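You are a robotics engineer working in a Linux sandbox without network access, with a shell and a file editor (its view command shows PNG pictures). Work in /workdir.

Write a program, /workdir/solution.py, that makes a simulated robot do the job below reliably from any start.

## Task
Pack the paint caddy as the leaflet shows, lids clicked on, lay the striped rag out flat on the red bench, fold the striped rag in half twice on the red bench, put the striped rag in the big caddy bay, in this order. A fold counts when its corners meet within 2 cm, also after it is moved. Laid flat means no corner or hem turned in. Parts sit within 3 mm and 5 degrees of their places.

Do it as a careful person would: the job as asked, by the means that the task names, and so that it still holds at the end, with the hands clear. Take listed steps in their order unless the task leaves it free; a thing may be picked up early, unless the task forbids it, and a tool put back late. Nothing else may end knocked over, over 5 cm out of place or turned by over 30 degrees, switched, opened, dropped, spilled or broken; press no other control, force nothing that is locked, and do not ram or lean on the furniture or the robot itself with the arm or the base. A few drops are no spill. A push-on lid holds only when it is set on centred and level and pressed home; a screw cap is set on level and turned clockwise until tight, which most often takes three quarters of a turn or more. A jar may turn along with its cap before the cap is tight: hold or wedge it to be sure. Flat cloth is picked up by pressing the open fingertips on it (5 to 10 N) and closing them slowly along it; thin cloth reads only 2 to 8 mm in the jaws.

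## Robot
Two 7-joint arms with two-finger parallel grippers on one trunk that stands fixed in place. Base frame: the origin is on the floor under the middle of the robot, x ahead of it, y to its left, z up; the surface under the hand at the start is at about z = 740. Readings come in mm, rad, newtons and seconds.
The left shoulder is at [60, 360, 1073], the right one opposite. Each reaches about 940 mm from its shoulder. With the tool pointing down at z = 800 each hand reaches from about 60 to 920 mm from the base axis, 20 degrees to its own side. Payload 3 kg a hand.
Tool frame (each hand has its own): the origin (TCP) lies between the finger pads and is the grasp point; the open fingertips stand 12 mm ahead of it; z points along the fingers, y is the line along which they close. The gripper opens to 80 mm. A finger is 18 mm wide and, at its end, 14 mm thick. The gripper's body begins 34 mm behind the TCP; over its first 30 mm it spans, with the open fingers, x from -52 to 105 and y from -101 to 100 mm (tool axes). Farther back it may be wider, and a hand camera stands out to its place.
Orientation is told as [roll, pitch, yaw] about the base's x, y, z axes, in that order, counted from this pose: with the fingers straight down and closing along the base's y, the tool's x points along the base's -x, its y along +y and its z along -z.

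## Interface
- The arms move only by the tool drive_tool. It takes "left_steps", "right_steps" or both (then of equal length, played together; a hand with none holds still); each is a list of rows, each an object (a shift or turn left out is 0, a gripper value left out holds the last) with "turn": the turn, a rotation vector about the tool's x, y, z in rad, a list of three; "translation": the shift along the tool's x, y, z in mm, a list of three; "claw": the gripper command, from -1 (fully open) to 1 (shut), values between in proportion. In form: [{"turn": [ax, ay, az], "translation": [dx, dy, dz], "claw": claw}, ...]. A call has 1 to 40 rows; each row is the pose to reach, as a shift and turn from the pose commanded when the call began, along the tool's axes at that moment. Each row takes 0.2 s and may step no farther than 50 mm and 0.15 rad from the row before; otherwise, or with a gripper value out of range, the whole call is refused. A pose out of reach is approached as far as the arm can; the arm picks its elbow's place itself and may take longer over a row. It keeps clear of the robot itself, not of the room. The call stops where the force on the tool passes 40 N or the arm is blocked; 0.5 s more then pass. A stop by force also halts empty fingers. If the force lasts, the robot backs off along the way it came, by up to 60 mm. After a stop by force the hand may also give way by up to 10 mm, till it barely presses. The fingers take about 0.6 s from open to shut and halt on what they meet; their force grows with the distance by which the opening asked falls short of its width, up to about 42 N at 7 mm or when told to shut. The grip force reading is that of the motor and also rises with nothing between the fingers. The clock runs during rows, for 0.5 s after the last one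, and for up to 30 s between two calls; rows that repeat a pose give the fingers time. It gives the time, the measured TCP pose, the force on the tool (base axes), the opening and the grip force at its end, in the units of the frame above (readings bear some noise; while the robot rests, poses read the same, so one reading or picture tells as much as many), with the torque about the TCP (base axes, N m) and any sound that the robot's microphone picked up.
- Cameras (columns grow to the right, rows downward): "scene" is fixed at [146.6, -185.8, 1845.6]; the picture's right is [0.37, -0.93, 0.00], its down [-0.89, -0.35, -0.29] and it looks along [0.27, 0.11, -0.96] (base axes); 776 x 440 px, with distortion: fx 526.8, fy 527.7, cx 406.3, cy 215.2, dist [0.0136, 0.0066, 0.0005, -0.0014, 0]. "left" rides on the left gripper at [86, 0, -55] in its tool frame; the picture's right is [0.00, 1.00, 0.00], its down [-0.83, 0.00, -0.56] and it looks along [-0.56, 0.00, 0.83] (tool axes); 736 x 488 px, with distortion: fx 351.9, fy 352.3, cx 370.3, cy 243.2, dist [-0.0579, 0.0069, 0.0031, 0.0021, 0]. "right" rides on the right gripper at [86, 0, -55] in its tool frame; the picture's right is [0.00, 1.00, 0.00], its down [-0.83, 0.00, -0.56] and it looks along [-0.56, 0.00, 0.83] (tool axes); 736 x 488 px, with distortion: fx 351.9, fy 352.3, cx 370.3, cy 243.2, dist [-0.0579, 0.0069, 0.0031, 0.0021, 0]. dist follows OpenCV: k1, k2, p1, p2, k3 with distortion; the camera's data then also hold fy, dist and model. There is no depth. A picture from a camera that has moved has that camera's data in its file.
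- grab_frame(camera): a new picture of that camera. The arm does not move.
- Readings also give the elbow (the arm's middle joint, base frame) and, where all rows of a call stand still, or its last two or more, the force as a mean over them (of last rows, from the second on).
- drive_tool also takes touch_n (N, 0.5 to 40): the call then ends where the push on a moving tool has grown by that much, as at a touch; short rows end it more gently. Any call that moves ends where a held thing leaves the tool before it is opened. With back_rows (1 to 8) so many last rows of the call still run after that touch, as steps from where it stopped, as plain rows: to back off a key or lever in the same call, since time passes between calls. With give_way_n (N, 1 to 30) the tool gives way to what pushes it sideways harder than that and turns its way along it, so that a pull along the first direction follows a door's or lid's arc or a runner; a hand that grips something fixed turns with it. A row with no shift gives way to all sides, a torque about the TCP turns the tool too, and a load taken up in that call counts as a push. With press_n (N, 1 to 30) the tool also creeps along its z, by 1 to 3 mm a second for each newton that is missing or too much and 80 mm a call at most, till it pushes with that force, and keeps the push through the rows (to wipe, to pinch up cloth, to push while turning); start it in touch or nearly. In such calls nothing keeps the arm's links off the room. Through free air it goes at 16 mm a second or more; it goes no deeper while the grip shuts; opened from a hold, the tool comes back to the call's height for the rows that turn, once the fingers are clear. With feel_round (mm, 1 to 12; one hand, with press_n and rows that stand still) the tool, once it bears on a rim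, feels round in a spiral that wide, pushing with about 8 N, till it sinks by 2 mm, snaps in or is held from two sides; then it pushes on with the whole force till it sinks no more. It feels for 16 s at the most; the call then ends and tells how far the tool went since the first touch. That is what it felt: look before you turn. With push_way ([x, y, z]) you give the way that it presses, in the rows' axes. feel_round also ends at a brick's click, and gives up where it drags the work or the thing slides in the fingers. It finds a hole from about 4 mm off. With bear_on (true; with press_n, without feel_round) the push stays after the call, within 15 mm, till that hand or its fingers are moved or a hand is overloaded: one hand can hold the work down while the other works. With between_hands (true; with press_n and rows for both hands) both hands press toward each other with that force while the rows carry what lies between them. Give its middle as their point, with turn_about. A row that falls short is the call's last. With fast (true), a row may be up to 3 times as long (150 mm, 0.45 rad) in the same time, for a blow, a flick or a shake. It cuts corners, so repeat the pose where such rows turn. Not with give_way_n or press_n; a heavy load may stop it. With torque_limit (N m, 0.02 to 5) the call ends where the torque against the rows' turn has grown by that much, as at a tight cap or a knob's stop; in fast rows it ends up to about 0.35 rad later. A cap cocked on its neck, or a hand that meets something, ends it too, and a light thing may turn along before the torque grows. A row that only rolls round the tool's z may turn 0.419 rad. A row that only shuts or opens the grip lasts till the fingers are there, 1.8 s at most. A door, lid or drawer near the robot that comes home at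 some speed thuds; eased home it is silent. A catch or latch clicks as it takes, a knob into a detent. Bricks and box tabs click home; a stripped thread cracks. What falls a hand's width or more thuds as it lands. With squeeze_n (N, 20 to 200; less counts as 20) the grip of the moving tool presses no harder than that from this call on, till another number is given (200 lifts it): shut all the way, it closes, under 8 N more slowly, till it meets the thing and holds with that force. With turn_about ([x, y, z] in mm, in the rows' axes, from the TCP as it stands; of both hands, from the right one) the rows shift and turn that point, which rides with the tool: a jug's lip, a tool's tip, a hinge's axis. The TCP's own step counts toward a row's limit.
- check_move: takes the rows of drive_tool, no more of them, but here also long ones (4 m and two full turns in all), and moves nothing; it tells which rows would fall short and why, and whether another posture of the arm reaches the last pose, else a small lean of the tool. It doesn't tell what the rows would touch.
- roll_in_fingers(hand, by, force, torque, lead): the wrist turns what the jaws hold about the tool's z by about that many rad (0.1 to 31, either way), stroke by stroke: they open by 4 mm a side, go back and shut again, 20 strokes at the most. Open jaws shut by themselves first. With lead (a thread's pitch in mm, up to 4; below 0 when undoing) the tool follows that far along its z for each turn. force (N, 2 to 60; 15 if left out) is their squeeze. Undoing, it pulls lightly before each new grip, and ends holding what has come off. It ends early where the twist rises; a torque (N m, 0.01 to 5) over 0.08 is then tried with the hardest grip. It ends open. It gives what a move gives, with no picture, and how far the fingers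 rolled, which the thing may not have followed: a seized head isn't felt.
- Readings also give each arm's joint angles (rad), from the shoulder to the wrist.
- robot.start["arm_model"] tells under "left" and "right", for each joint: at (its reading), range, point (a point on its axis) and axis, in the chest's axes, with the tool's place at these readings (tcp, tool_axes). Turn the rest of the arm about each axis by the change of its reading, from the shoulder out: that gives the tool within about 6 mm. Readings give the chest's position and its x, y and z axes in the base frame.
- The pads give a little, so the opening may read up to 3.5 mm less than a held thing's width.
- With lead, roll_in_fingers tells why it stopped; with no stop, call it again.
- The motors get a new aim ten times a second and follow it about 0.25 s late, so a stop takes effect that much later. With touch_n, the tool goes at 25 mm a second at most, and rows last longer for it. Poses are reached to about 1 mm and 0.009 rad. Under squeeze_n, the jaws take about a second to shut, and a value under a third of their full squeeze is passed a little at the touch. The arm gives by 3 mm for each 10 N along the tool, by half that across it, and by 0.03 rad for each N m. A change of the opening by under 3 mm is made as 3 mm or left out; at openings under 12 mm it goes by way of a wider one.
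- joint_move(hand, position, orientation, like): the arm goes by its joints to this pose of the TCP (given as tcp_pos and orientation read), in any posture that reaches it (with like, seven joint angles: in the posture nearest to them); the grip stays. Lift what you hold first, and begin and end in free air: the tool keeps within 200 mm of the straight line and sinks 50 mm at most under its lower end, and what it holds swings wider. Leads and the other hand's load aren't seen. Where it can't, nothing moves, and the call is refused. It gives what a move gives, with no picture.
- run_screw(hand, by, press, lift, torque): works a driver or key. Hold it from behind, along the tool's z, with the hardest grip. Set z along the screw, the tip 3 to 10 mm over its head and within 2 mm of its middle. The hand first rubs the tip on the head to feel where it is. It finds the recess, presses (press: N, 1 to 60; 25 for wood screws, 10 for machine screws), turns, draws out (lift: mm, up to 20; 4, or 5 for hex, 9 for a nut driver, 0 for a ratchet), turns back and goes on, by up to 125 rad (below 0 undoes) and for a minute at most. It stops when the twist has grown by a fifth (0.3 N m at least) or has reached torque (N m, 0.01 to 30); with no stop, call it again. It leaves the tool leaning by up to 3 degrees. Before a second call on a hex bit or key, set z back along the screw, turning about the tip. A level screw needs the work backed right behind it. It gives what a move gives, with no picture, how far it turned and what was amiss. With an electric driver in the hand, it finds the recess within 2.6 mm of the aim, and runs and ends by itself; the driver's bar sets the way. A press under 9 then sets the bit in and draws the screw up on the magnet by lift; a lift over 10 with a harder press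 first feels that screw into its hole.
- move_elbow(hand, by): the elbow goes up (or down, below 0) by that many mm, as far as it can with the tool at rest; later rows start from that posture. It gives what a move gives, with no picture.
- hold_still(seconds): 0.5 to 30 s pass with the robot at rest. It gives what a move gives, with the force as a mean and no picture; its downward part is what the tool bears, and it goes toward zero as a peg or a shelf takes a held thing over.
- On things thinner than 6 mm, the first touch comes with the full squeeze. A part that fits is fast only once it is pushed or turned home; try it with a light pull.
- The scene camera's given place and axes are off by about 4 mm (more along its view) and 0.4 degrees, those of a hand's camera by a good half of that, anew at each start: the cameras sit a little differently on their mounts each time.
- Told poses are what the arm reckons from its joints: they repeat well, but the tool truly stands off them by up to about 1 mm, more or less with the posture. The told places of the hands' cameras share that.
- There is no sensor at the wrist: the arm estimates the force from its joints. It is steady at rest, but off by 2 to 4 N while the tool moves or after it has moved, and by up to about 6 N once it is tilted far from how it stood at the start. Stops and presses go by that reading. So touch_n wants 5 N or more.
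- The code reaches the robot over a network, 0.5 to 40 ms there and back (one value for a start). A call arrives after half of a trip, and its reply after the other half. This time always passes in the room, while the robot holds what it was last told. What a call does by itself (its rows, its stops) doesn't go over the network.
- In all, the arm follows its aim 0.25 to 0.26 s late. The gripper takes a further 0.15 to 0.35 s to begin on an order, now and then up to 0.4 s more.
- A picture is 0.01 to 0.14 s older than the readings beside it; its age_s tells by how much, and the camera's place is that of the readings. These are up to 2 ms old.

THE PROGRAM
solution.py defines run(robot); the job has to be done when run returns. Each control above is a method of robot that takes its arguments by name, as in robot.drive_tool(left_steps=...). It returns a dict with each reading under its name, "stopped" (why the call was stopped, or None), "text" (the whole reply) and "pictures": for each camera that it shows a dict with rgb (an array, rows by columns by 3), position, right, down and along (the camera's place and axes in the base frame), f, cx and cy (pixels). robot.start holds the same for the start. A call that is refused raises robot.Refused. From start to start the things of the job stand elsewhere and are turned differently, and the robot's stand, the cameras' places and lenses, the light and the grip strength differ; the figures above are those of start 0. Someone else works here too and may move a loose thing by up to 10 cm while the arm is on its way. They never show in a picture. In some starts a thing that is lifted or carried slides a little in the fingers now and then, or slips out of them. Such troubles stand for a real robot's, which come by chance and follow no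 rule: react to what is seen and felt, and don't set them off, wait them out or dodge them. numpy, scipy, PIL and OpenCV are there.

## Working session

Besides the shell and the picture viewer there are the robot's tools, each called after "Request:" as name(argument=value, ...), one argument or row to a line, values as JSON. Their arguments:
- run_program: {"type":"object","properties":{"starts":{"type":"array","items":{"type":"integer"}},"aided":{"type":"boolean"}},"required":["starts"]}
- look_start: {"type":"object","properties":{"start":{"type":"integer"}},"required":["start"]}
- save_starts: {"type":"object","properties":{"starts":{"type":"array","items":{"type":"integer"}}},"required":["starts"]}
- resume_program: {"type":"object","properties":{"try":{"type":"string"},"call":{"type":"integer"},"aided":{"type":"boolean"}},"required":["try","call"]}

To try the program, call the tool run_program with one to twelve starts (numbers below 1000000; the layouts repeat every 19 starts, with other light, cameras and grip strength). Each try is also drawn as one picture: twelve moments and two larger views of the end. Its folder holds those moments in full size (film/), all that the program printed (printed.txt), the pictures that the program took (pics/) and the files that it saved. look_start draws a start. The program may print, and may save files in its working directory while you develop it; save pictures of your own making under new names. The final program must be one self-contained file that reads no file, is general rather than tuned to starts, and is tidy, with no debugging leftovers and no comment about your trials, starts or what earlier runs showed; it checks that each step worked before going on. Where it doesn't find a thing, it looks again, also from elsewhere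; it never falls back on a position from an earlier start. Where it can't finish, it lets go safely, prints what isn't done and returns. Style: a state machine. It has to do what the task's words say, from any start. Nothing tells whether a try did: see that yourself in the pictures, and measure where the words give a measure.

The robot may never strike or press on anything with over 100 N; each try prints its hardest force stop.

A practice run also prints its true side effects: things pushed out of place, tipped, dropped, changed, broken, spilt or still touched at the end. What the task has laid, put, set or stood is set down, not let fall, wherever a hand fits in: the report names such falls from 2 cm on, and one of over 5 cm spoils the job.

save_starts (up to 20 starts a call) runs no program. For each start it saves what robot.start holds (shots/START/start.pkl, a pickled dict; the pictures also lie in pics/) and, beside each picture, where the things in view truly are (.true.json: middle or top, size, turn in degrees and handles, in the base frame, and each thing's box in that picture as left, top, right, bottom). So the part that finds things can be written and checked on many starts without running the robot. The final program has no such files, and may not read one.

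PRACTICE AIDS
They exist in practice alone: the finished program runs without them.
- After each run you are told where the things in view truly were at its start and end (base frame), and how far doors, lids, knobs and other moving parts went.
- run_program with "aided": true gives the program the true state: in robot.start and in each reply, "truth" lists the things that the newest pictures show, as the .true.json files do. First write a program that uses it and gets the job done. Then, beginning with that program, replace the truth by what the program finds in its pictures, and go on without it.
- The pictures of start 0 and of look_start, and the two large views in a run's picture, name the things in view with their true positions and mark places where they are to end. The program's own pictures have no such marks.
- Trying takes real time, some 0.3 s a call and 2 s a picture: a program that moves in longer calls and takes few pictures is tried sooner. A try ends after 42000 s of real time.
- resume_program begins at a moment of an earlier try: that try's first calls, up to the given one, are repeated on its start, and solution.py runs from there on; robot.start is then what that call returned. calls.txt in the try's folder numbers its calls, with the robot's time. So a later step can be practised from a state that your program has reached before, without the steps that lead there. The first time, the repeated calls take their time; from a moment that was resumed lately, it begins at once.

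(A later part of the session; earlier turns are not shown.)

```bash
cd /workdir; ls; wc -l parts/*
```

```text
data
dev
parts
pics
runs
shots
solution.py
start0
view
   235 parts/10_motion.py
   531 parts/20_sight.py
   283 parts/30_cell.py
   601 parts/40_pack.py
   155 parts/45_cloth.py
   660 parts/50_rag.py
    54 parts/90_main.py
  2519 total
```

```bash
cd /workdir; cat parts/50_rag.py | head -520
```

```text
# ---------------------------------------------------------------- handling the rag
# Work with both hands is planned in a frame that has the left hand on its +y side. A lane is such a frame on
# free bench; a path lists (distance still to go along its x, height of the hands, roll of the hands).

PINCH_Z, CLEAR_Z = BENCH_Z + 19, BENCH_Z + 290
PINCH_FORCE, HEM_OPENING = 8.0, 40.0
TRAIL_PATH = [(550, 1255, 0), (490, 1230, 0), (90, 830, 0), (0, 800, 0)]
SPAN_PATH = [(300, 1020, 0), (280, 990, 0), (80, 800, 0), (0, 765, 0)]
# The cloth keeps a sharp bend, so the hands let a hem go while they still hold it up, rolled in line with it.
HEM_Z, HEM_ROLL = BENCH_Z + 56, 0.6
HEM_EXIT = (-26, HEM_Z + 60, HEM_ROLL)
# Into the bay: (y of the crease in the caddy's frame, height, roll of the hand).
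STOW_PATH = [(280, 762, 0.0), (230, 790, -0.25), (175, 815, -0.45), (105, 815, -0.45), (47, 790, -0.25), (-1, 774, -0.3)]
SPREAD_PATH = [(330, BENCH_Z + 305, 0), (285, BENCH_Z + 275, 0), (90, HEM_Z + 20, 0.3), (10, HEM_Z, HEM_ROLL)]
# By the number of folds made: the least and the most that the outline's sides may measure along x and y,
# and how far it may stay from the corners of its straightened sides.
NEAT_SIZES = np.array([[(420, 283), (446, 306)], [(283, 206), (309, 228)], [(138, 205), (166, 232)]])
NEAT_GAPS = (12.0, 17.0, 17.0)
# For either fold: the fingers' distance from the sides, the hands' tilts to try, and the aim's offset.
FOLD_INSETS, FOLD_TILTS, FOLD_OFFSETS = (32.0, 25.0), ((0.02, 0.04), (0.045, 0.06, 0.08)), ((6.0, -3.0), (9.0, 4.0))
FOLD_OPENING, FOLD_HOLD = 46.0, 36.0
# Grips to try on the last crease: the inner finger's distance from it, the opening, the tilt, the least width held.
CREASE_GRIPS = ((18.0, 32.0, 0.11, 3.0), (40.0, 50.0, 0.06, 0.7), (50.0, 60.0, 0.06, 0.7))


def first_of(choices):
    return next(filter(None, choices), {})


def pair(gap, lean=0.0):
    """Both hands back to back on a frame's y axis, closing along its x."""
    return {hand: (np.array([0, SIDE[hand] * gap / 2, 0]), attitude(-SIDE[hand] * math.pi / 2, -lean)) for hand in HANDS}


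def alone(hand, roll=0.0):
    """One hand at a frame's origin, closing along its y."""
    return {hand: (np.zeros(3), attitude(0.0, 0.0, roll))}


def shifted(poses, frame, shift):
    """Poses of hands, given in a frame and shifted in it, in the base frame."""
    return {hand: (placed(frame, place + shift), turned(UP * frame[2]) @ axes) for hand, (place, axes) in poses.items()}


def leeway(place):
    """How far a hand may lean to gain reach; the higher it is, the farther."""
    return np.interp(place[2] - BENCH_Z, (28, 38, 55, 190, 310, 400), (0.0, 0.2, 0.3, 0.45, 0.55, 0.95))


def eased(hand, place, axes):
    """Above the bench, a hand leans away from its shoulder, or toward it, if it needs to for its reach."""
    hinge = unit(np.cross(place - SHOULDER[hand], UP))
    for _ in range(round(leeway(place) / 0.025)):
        span = stretch(hand, place, axes)
        axes = turned(0.025 * np.sign(span - np.clip(span, WRIST_NEAR + 10, WRIST_FAR - 10)) * hinge) @ axes
    return place, axes


def tilted(poses, inward, angle):
    """Poses at an edge of the cloth, rolled so that the outer finger, which has none under it, nears the bench."""
    return {hand: (place, turned(angle * np.cross(at(inward, 0), UP)) @ axes) for hand, (place, axes) in poses.items()}


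def widened(grips, gain):
    return {hand: (place + (0, SIDE[hand] * gain / 2, 0), axes) for hand, (place, axes) in grips.items()}


def along(grips, lane, way, path):
    """The stations of hands that follow a path on a lane, this way along its x."""
    return [shifted({hand: (place, turned([0, way * roll, 0]) @ axes) for hand, (place, axes) in grips.items()},
                    lane, (-way * togo, 0, z)) for togo, z, roll in path]


def fold_path(half, roll):
    """Over a crease and down at a slant, so that the flap hangs straight; only the last bit draws it taut."""
    slant = [(togo, BENCH_Z + togo - 10, share * roll) for togo, share in ((half, 0), (0.62 * half, 0), (56, 0.6))]
    return [(1.5 * half, BENCH_Z + 0.8 * half, 0), *slant, (21, BENCH_Z + 38, roll)]


def last_roll(grips, lane):
    """How far the wrists can roll as the hands end a fold on this lane."""
    for roll in (0.5, 0.4, 0.3, 0.2):
        poses = along(grips, lane, -1, [(-9, BENCH_Z + 46, roll)])[0]
        if all(wrist_bend(hand, *pose) > LEAST_BEND for hand, pose in poses.items()):
            break
    return roll


class Folder:
    """The states that lay the rag out flat, fold it twice and put it in the big bay."""

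    def __init__(self, site):
        self.site, self.arms = site, site.arms
        self.spot = self.outline = self.corners = self.yaw = None
        self.tips, self.strokes = [], []
        self.held_at, self.smoothed = np.zeros(2), 0
        self.hangs = self.short_hangs = self.misses = self.spreads = self.slides = self.folds = self.done = 0

    # -- looking

    def blanked(self, hand, view):
        """A hand's picture without the caddy, the leaflet and the other arm."""
        self.site.hide_caddy(view)
        self.site.hide_leaflet(view)
        place, axes = self.arms.pose(OTHER[hand])
        hull = place + HAND_HULL @ axes.T
        view.hide(hull)
        view.hide(np.vstack([hull[-4:], hull[-4:] - hull[-4:].mean(axis=0) + self.arms.reading[OTHER[hand] + "_elbow"]]))
        return view

    def see(self, hand, spot, distance):
        """The rag's outline near a spot; where part of it is out of sight, the hand looks again from elsewhere."""
        views = []
        for yaw in (0.0, 0.6, -0.6):
            target = at(spot + 0.2 * distance * heading(yaw), BENCH_Z)
            views.append(self.blanked(hand, self.site.look_at(hand, target, distance, attitude(yaw, 0.5))))
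            self.outline = rag_on_bench(self.site, views)
            spot = self.spot = self.outline.middle
            if self.site.busy or not self.outline.cut.any():
                break
        return self.outline

    # -- planning and moving

    def can_pinch(self, poses):
        points = self.site.obstacles()
        return all(in_reach(hand, place, axes, 4) and clearance(place, axes, 46, points) > 2
                   for hand, (place, axes) in poses.items())

    def pinch_pose(self, hand, spot, yaw, leans=(0.0, 0.15, -0.15, 0.3, -0.3, -0.45)):
        """A hand and its pose for a pinch at a spot, with the first of these leans that will do; else nothing."""
        choices = ({hand: (at(spot, PINCH_Z), attitude(yaw, -lean))} for lean in leans)
        return first_of(filter(self.can_pinch, choices))

    def fold_poses(self, frame, length):
        """Poses for both hands near the ends of an edge that lies on a frame's y axis and faces its x, or None."""
        poses = {}
        for hand in HANDS:
            spot = placed(frame, (FOLD_OPENING / 2 - FOLD_HOLD, SIDE[hand] * (length / 2 - FOLD_INSETS[self.folds])))
            leans = (0.27, 0.35, 0.15, 0.05) if hand == "right" else (0.2, 0.3) if self.folds else (0.2, 0.1, 0.0)
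            poses.update(self.pinch_pose(hand, spot, frame[2] - SIDE[hand] * math.pi / 2, leans))
        return poses if len(poses) == 2 else None

    def lane(self, footprint, stations, later, yaws, spots=None):
        """The cost of the best frame, if any, where a footprint lies free and the hands reach; and that frame.

        Room for the stations of later work, the first of the yaws and a place in line with the bay are preferred.
        """
        site = self.site
        spots = Grid(site.bench, 640, 10.0).xy.reshape(-1, 2) if spots is None else spots
        spots = np.pad(spots[site.room(spots) > 0], ((0, 0), (0, 1)))
        best, least = None, np.inf
        for yaw in yaws:
            turn = np.array([0, 0, yaw])
            covered = spots[:, None, :2] + placed(turn, footprint)
            margins = [site.room(covered).min(axis=1) - 2]
            musts = margins[:]
            for hand, (place, axes) in [pose for poses in stations + later for pose in shifted(poses, turn, 0).items()]:
                span = stretch(hand, spots + place, axes)
                room = site.above_furniture(spots[:, None] + place + HAND_HULL @ axes.T).min(axis=1)
                reach = np.minimum(WRIST_FAR - 4 - span, span - WRIST_NEAR - 15) + 145 * leeway(place)
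                bend = 30 + 150 * (wrist_bend(hand, spots + place, axes) - LEAST_BEND)
                musts.append(np.minimum(reach, room - 2))
                margins.append(np.minimum(musts[-1], bend))
            cost = np.exp(-np.maximum(margins + 2 * margins[:1], -200) / 20).sum(axis=0) + 0.6 * abs(yaw - yaws[0])
            cost += abs(within(site.caddy, covered.mean(axis=1))[:, 0]) / 500 + 3 * np.less(margins, 0).sum(axis=0)
            cost[np.min(musts[:1 + sum(map(len, stations))], axis=0) < 0] = np.inf
            if cost.min(initial=np.inf) < least:
                best, least = np.array([*spots[cost.argmin(), :2], yaw]), cost.min()
        return least, best

    def follow(self, stations, **options):
        return self.arms.travel({hand: [eased(hand, *poses[hand]) for poses in stations]
                                 for hand in stations[0]}, **options)

    def closing_in(self, frame, gap, lean):
        """Stations high over a frame that take the hands from side by side to close together on its y axis."""
        return [shifted(pair(gap + share * (320 - gap), lean), subframe(frame, 0, 0, -share * frame[2]), (0, 0, CLEAR_Z))
                for share in (1.0, 0.75, 0.5, 0.25, 0.0)]

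    def approach(self, poses, opening):
        routes = {hand: self.site.way(hand, place + 90 * UP, axes) for hand, (place, axes) in poses.items()}
        self.arms.travel(routes, opening=opening)

    def close_in(self, frame, gap, lean, opening):
        stations = self.closing_in(frame, gap, lean)
        self.arms.travel({hand: self.site.way(hand, *pose) for hand, pose in stations[0].items()}, opening=opening)
        self.follow(stations[1:])

    def press_on(self, poses, opening, force):
        self.follow([shifted(poses, np.zeros(3), 22 * UP)], opening=opening)
        self.follow([poses], touch_n=10)
        self.arms.jaws(list(poses), [opening] * 3, press_n=force)

    def pinch(self, poses, opening, anchor=(0, 0), check=True):
        """Press the open fingertips on the cloth and close them; a finger on the anchor's side stays where it is."""
        arms = self.arms
        self.press_on(poses, opening, PINCH_FORCE)
        gaps = [opening] * 3 + [*np.linspace(opening, 13, int(opening / 6)), 0, 0, 0, 0]
        lagging = [opening, *gaps[:-4], 6, 6, 6]
        self.site.busy += list(poses)
        arms.play({hand: [(arms.aim[hand][0] + at(anchor, 0) * (opening - lag) / 2, axes, gap)
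                          for gap, lag in zip(gaps if any(anchor) else gaps[:-2], lagging)]
                   for hand, (_, axes) in poses.items()}, press_n=PINCH_FORCE)
        if check:
            self.check_hold()

    def holds(self, hand):
        return 0.7 < self.arms.width(hand) < 25

    def check_hold(self):
        for hand in self.site.busy:
            if not self.holds(hand):
                raise Setback(f"the rag is not in the {hand} hand")

    def grips(self, frame):
        """The poses of the hands that hold the rag, in a frame and without their height."""
        return {hand: (at(within(frame, place), 0), turned(-UP * frame[2]) @ axes)
                for hand, (place, axes) in self.arms.aim.items() if hand in self.site.busy}

    def drape(self, frame, ways, path, size, yaws, rise, later=lambda way: [], span=None):
        """Lift the rag off a frame, turn with it to a free lane, and lay it down along that; gives the lane.

        The lane also suits the stations of later work. With a span, the hands draw the held edge taut first.
        """
        arms, hands = self.arms, self.site.busy
        grips = self.grips(frame)
        slack = span - norm(grips["left"][0] - grips["right"][0]) if span else 0.0
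        plans = []
        for rank, way in enumerate(ways):
            footprint = border(size[0] / 2, size[1] / 2, 9) + (way * (20 - size[0] / 2), 0)
            stations = along(widened(grips, slack), np.zeros(3), way, path + ([HEM_EXIT] if span else []))
            cost, lane = self.lane(footprint, stations, later(way), yaws)
            plans.append((cost + 12 * rank, way, lane, footprint))
        _, way, lane, footprint = min(plans, key=lambda plan: plan[0])
        if lane is None:
            raise Setback("there is no room for the rag on the bench")
        self.spot, self.held_at = placed(lane, footprint.mean(axis=0)), lane[:2]
        start = along(grips, lane, way, path)[0]
        before, after = (angles(hands[0], *poses[hands[0]])[0][0] for poses in (arms.aim, start))
        change = subframe(lane, -way * path[0][0], 0) - frame
        change[2] = after - before + wrap(change[2] - after + before)
        self.follow([shifted(grips, frame + share * change, (0, 0, rise + share * (path[0][1] - rise)))
                     for share in np.arange(6) / 6] + [start], speed=180)
        self.check_hold()
        if span:
            grips = widened(grips, self.pull_taut(slack))
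        self.follow(along(grips, lane, way, path[1:]), speed=140)
        self.check_hold()
        return lane

    def pull_taut(self, slack):
        """Draw the hands apart till the edge between them is straight; tells by how much."""
        arms = self.arms
        before = arms.aim["left"][0] - arms.aim["right"][0]

        def spread(by, **options):
            return self.follow([{hand: (place + SIDE[hand] * unit(before) * by / 2, axes)
                                 for hand, (place, axes) in arms.aim.items()}], **options)

        spread(-8)
        if not spread(max(slack, 0) + 42, speed=10, touch_n=5):
            raise Setback("the rag's edge does not come taut")
        spread(-6)
        return max(norm(arms.aim["left"][0] - arms.aim["right"][0]) - norm(before), 0.0)

    def let_go(self, opening=40, exits=((0, 0, 90),), keep=()):
        arms, hands = self.arms, [hand for hand in self.site.busy if hand not in keep]
        self.site.busy = list(keep)
        arms.jaws(hands, [opening])
        self.follow([{hand: (arms.aim[hand][0] + step, arms.aim[hand][1]) for hand in hands} for step in exits], speed=90)

    def set_aside(self):
        """Put the rag down on free bench from the one hand that holds it."""
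        place = self.arms.aim[self.site.busy[0]][0]
        height = max(place[2], BENCH_Z + 240)
        path = [(60, height, 0), (0, BENCH_Z + 45, 0)]
        self.drape(at(place, 0), [-1], path, (260, 400), (0.0, -0.5, 0.5), height)
        self.let_go(JAW)

    # -- seeing how far the work has come

    def read_rag(self):
        """See how the rag lies, and go on from there."""
        site = self.site
        site.clutter, self.arms.tolerance = np.zeros((0, 3)), 15.0
        if self.spot is None:
            if self.hangs and self.part_in_bay() is not None:
                return State.CHECK_BAY
            views = [self.blanked(hand, view) for hand, view in zip(HANDS, site.overview(self.hangs + 1))]
            self.spot = rag_on_bench(site, views).middle
        self.see("left", self.spot, (470, 340, 290)[self.folds])
        site.retreat()
        neat, hems = self.is_neat(), self.outline.hems(self.held_at)
        share = self.outline.area / (RAG_LONG * RAG_SHORT)
        if hems and share > 0.85 and self.smoothed < (1 if neat else 2):
            self.strokes = self.outline.wanting(*hems[0], corners=not self.smoothed)
            return State.SMOOTH_RAG
        if self.folds == 2 and share < 0.35 and not self.smoothed:
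            return State.UNCURL_RAG
        if neat:
            self.done = self.folds + 1
            return (State.FOLD_ONCE, State.FOLD_TWICE, State.STOW_RAG)[self.folds]
        return self.begin_anew(hems)

    def begin_anew(self, hems):
        """Spread the rag by a long edge if one lies open; else hang it, if it is folded near a loose corner."""
        self.tips = sorted(self.outline.tips(), key=lambda tip: norm(tip - self.corners[3]))[:1] if self.folds else []
        self.short_hangs, self.done, self.folds = 2 * (self.folds == 2), 0, 0
        return State.SPREAD_RAG if self.spreads < 4 and self.take_edge(hems) else State.HANG_RAG

    def is_neat(self):
        """Whether the outline is the oblong that the folds made so far should give."""
        self.corners = self.outline.corners(self.yaw if self.folds else None)
        sides, (least, most) = side_lengths(self.corners), NEAT_SIZES[self.folds]
        return ((least < sides.min(axis=1)).all() and (sides.max(axis=1) < most).all()
                and self.outline.gaps(self.corners).max() < NEAT_GAPS[self.folds]
                and self.outline.area > 0.97 * sides.mean(axis=1).prod())

    def part_in_bay(self):
        """Look into the big bay; gives the middle of what lies in it of the rag, if anything does."""
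        site = self.site
        view = site.find_caddy_from_above()
        try:
            self.outline = rag_in_bay(site, view)
        except Setback:
            return None
        cells = self.outline.grid.xy
        inside = self.outline.mask & (abs(within(site.caddy, cells) - BAY_MIDDLE) < BAY_HALF).all(axis=-1)
        depth = ndimage.distance_transform_edt(inside) * self.outline.grid.cell
        return cells[depth > 0.9 * depth.max()].mean(axis=0) if depth.max() > 20 else None

    # -- laying it flat

    def take_edge(self, hems):
        """Pinch both ends of the first of these long edges that is in reach; false if none is."""
        for right, left, way in hems[:2]:
            yaw, poses = between(right, left)[2], {}
            for hand, tip in (("left", left), ("right", right)):
                spot, square = tip + 20 * self.outline.inward(tip), yaw - SIDE[hand] * math.pi / 2
                poses.update(first_of(self.pinch_pose(hand, spot, square + spin) for spin in (0.0, -0.3, 0.3, -0.6)))
            if len(poses) == 2:
                self.spreads, inward = self.spreads + 1, -way * heading(yaw)
                self.approach(poses, 44)
                self.pinch(tilted(poses, inward, 0.02), 44, 0.4 * inward)
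                return True
        return False

    def tip_grip(self, tips, depth):
        """A hand and its pose for pinching the rag this far from one of its tips, and the way that tip points."""
        for hand in HANDS:
            for tip in tips:
                outward = bearing(-self.outline.inward(tip))
                place = at(tip - depth * heading(outward), PINCH_Z)
                choices = itertools.product((0.2, LEAST_BEND), (0.0, -0.15, 0.15, -0.3, 0.3), (-1, -3, 1, 3, -2, 2))
                for bend, lean, spin in choices:
                    poses = {hand: (place, attitude(outward + spin * math.pi / 4, lean))}
                    if wrist_bend(hand, *poses[hand]) > bend and self.can_pinch(poses):
                        return hand, poses, outward
        raise Setback("the rag is out of reach")

    def hang_rag(self):
        """Lift the rag and trail it onto the bench: what hangs lowest, and lies last, is a corner.

        A tip is taken with a narrow pinch, and with a wide one after a miss. Where layers cling together,
        so that the rag hangs short, a narrow pinch well inside takes the top one alone.
        """
        site, arms = self.site, self.arms
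        self.hangs, self.spreads = self.hangs + 1, 0
        depth, opening = (85, 40) if self.short_hangs % 3 == 2 else (55, 60) if self.misses % 2 else (19, 40)
        hand, poses, outward = self.tip_grip([*self.tips, *np.roll(self.outline.tips(), -(self.hangs // 3), axis=0)], depth)
        place, axes = poses[hand]
        site.go(hand, place + 100 * UP, axes, opening=opening)
        self.misses += 1
        self.pinch(poses, opening)
        self.misses = 0
        if hand == "right":
            self.set_aside()
            return State.READ_RAG
        facing = np.clip(wrap(bearing(axes[:, 1]) - outward + 0.8) - 0.8, -2.6, 0.9)
        frame = at(place, bearing(axes[:, 1]) - facing)
        tail = {h: (np.array([-450, 0, PINCH_Z]), attitude(-math.pi / 2 * (h == "left"))) for h in HANDS}
        lane = self.drape(frame, [1], TRAIL_PATH, (500, 200), np.radians([90, 75, 105, 60, 120]), BENCH_Z + 170,
                          lambda way: [tail])
        outline = self.see("right", placed(lane, (-370, 0)), 380)
        self.tips = outline.points[[within(lane, outline.points)[:, 0].argmin()]]
        if norm(self.tips[0] - lane[:2]) > 375:
            self.short_hangs = 0
            return State.SPAN_RAG
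        self.short_hangs += 1
        arms.move(hand, at(arms.aim[hand][0], BENCH_Z + 40))
        self.let_go(JAW)
        return State.HANG_RAG

    def span_rag(self):
        """Hold the rag by two opposite corners and lay it down: the other two then point away from the hands."""
        arms, outline, tip = self.arms, self.outline, self.tips[0]
        axis = unit(arms.aim["left"][0][:2] - tip)
        stripes = outline.stripes(tip + 50 * axis, 70)
        way = math.copysign(1, wrap(bearing(stripes) - bearing(axis), math.pi))
        inward = outline.inward(tip)
        poses = self.pinch_pose("right", tip + 20 * inward, bearing(inward) + way * 0.7)
        if not poses:
            arms.move("left", at(arms.aim["left"][0], BENCH_Z + 40))
            self.let_go(JAW)
            return State.HANG_RAG
        self.approach(poses, 40)
        self.pinch(poses, 40)
        frame = between(arms.aim["right"][0], arms.aim["left"][0])
        ends = [shifted(pair(410), np.array([-way * 110, -side * 75, side * way * 0.58]), UP * PINCH_Z) for side in (1, -1)]
        self.drape(frame, [way], SPAN_PATH, (250, 540), np.radians([0, 12, -12, 24, -24, -36]), BENCH_Z + 200,
                   lambda _: ends)
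        self.let_go(60)
        return State.READ_RAG

    def spread_rag(self):
        """Held by the two corners of a long edge, the rag hangs open and can be laid out."""
        def folding(way):
            middle = np.array([way * (20 - RAG_SHORT / 2), 0, 0])
            return (along(pair(240, 0.1), middle - UP * math.pi / 2, -1, [(200, PINCH_Z, 0)])
                    + along(pair(175, 0.27), middle, -1, [(-155, HEM_Z, 0.4)]))

        frame = between(self.arms.aim["right"][0], self.arms.aim["left"][0])
        lane = self.drape(frame, [1, -1], SPREAD_PATH, (RAG_SHORT + 10, RAG_LONG + 90),
                          np.radians([0, 6, -6, 14, 22, 30]), BENCH_Z + 220, folding, RAG_LONG - 34)
        self.let_hem_go(unit(lane[:2] - self.spot))
        self.site.retreat()
        self.smoothed = 0
        return State.READ_RAG

    def let_hem_go(self, way):
        """Open the fingers and draw them from under the hem in this direction, so that it sinks."""
        poses = {hand: self.arms.aim[hand] for hand in self.site.busy}
        self.site.busy = []
        self.arms.jaws(list(poses), [HEM_OPENING])
        self.follow([shifted(poses, np.zeros(3), at(onward * way, rise)) for onward, rise in ((30, 8), (36, 60))], speed=70)

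    def smooth_rag(self):
        """Stroke outward over each corner or hem that stands up or is turned over, and press it down."""
        arms, self.smoothed = self.arms, self.smoothed + 1
        for spot, outward in self.strokes:
            choices = (self.pinch_pose(hand, spot - 10 * outward, yaw) for hand in HANDS for yaw in (0.0, -0.8, 0.8))
            for hand, (place, axes) in first_of(choices).items():
                place = place + UP * (BENCH_Z + 7.5 - lowest_of_hand(place, axes, 0))
                start = place - at(75 * outward, 0)
                self.site.go(hand, start + 45 * UP, axes, opening=0)
                arms.travel({hand: [(start, axes), (place, axes)]}, speed=90)
                arms.move(hand, place - 7 * UP, touch_n=6)
                arms.move(hand, place + 45 * UP)
        return State.READ_RAG

    # -- folding it and putting it away

    def find_again(self, frame, guess, reach):
        """Where the hands' cameras now show the end of the rag that lay on a frame's y axis."""
        views, pattern = [self.site.look(hand) for hand in HANDS], self.outline.pattern(frame, 60)
        for reach, step, cell in ((reach, 2.0, 3.0), (5, 0.4, 1.0)):
            guess, score = match_pattern(views, pattern, BENCH_Z + 3, guess, reach,
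                                         guess[2] + np.radians(step * np.arange(-4, 5)), cell)
        if score < 0.35:
            raise Setback("the rag is not where it had been seen")
        return guess

    def halving_lane(self, target, grips):
        """How far the rag is best drawn along in the first fold, for the sake of both folds; gives its trailing end."""
        middle = np.array([RAG_LONG / 4, 0, math.pi / 2])
        stations = (along(grips, np.zeros(3), -1, [(5, BENCH_Z + 40, 0.5)])
                    + along(pair(165, 0.27), middle, -1, [(130, PINCH_Z, 0), (-150, HEM_Z, 0.4)]))
        _, lane = self.lane(placed(middle, border(RAG_SHORT / 2, RAG_LONG / 4, 9)), [], stations, target[2:],
                            placed(target, patch(0, 380, 0, 0, 39, 1)))
        return target if lane is None else lane

    def left_behind(self, source):
        """Whether a layer still lies where the loose corners of the lifted edge were."""
        spots = placed(at(self.corners[2], source[2]), [[at(xy, BENCH_Z + 2) for xy in patch(-18, -8, -70, -15, 4, 10)]])
        return (tint(self.site.look("left").colours_at(spots), 1) < 0.55 * tint(BENCH_COLOUR, 1)).mean() > 0.3

    def take_layers(self, poses, source):
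        """Pinch an edge and raise it a little; where a layer slips under the fingers, try again with more tilt."""
        inward = -heading(source[2])
        for tilt in FOLD_TILTS[self.folds]:
            self.pinch(tilted(poses, inward, tilt), FOLD_OPENING, inward, check=False)
            grips, low = self.grips(subframe(source, 3 - FOLD_HOLD, 0)), dict(self.arms.aim)
            self.follow([shifted(low, np.zeros(3), at(20 * inward, 40))], speed=90)
            if all(map(self.holds, HANDS)) and not (self.folds and self.left_behind(source)):
                return grips
            self.follow([shifted(low, np.zeros(3), 5 * UP)], speed=90)
            self.site.busy = []
        raise Setback("the rag's edge is not in both hands")

    def fold_over(self):
        """Take an end of the rag by its corners and lay it on the opposite end."""
        corners, folds = self.corners, self.folds
        source, target = between(corners[1], corners[2]), between(corners[0], corners[3])
        poses = self.fold_poses(source, norm(corners[2] - corners[1]))
        if poses is None:
            return self.begin_anew(self.outline.hems(self.held_at))
        gap, half = norm(poses["left"][0] - poses["right"][0]), norm((source - target)[:2]) / 2
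        self.close_in(source, gap, 0.25, FOLD_OPENING)
        grips, path = self.take_layers(poses, source), fold_path(half, 0.0)
        lane = target if folds else self.halving_lane(target, grips)
        self.follow(along(grips, target, -1, path[:1]) + along(grips, lane, -1, path[:3]), speed=120)
        self.check_hold()
        lane = self.find_again(target, lane, 45)
        aside = folds * (norm(corners[3] - corners[0]) - norm(corners[2] - corners[1])) / 2
        goal = subframe(lane, FOLD_OFFSETS[folds][0], FOLD_OFFSETS[folds][1] + aside)
        self.follow(along(grips, goal, -1, fold_path(half, last_roll(grips, goal))[3:]), speed=90)
        self.check_hold()
        self.let_hem_go(-heading(lane[2]))
        self.folds, self.yaw = folds + 1, lane[2] if folds else handy(lane[2] + math.pi / 2)
        room = self.site.beside_caddy(placed(lane, patch(half, half, -RAG_SHORT / 2, RAG_SHORT / 2, 1, 5))).min()
        onward = 0.0 if folds else max(102 - room, 0.0)
        self.stroke_hem(lane, grips, FOLD_INSETS[folds], onward)
        self.spot, self.smoothed = placed(lane, (half / 2 - onward, 0)), 0
        self.follow(self.closing_in(subframe(lane, 130, 0), gap, 0.25)[::-1])
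        self.site.retreat()
        return State.READ_RAG
```

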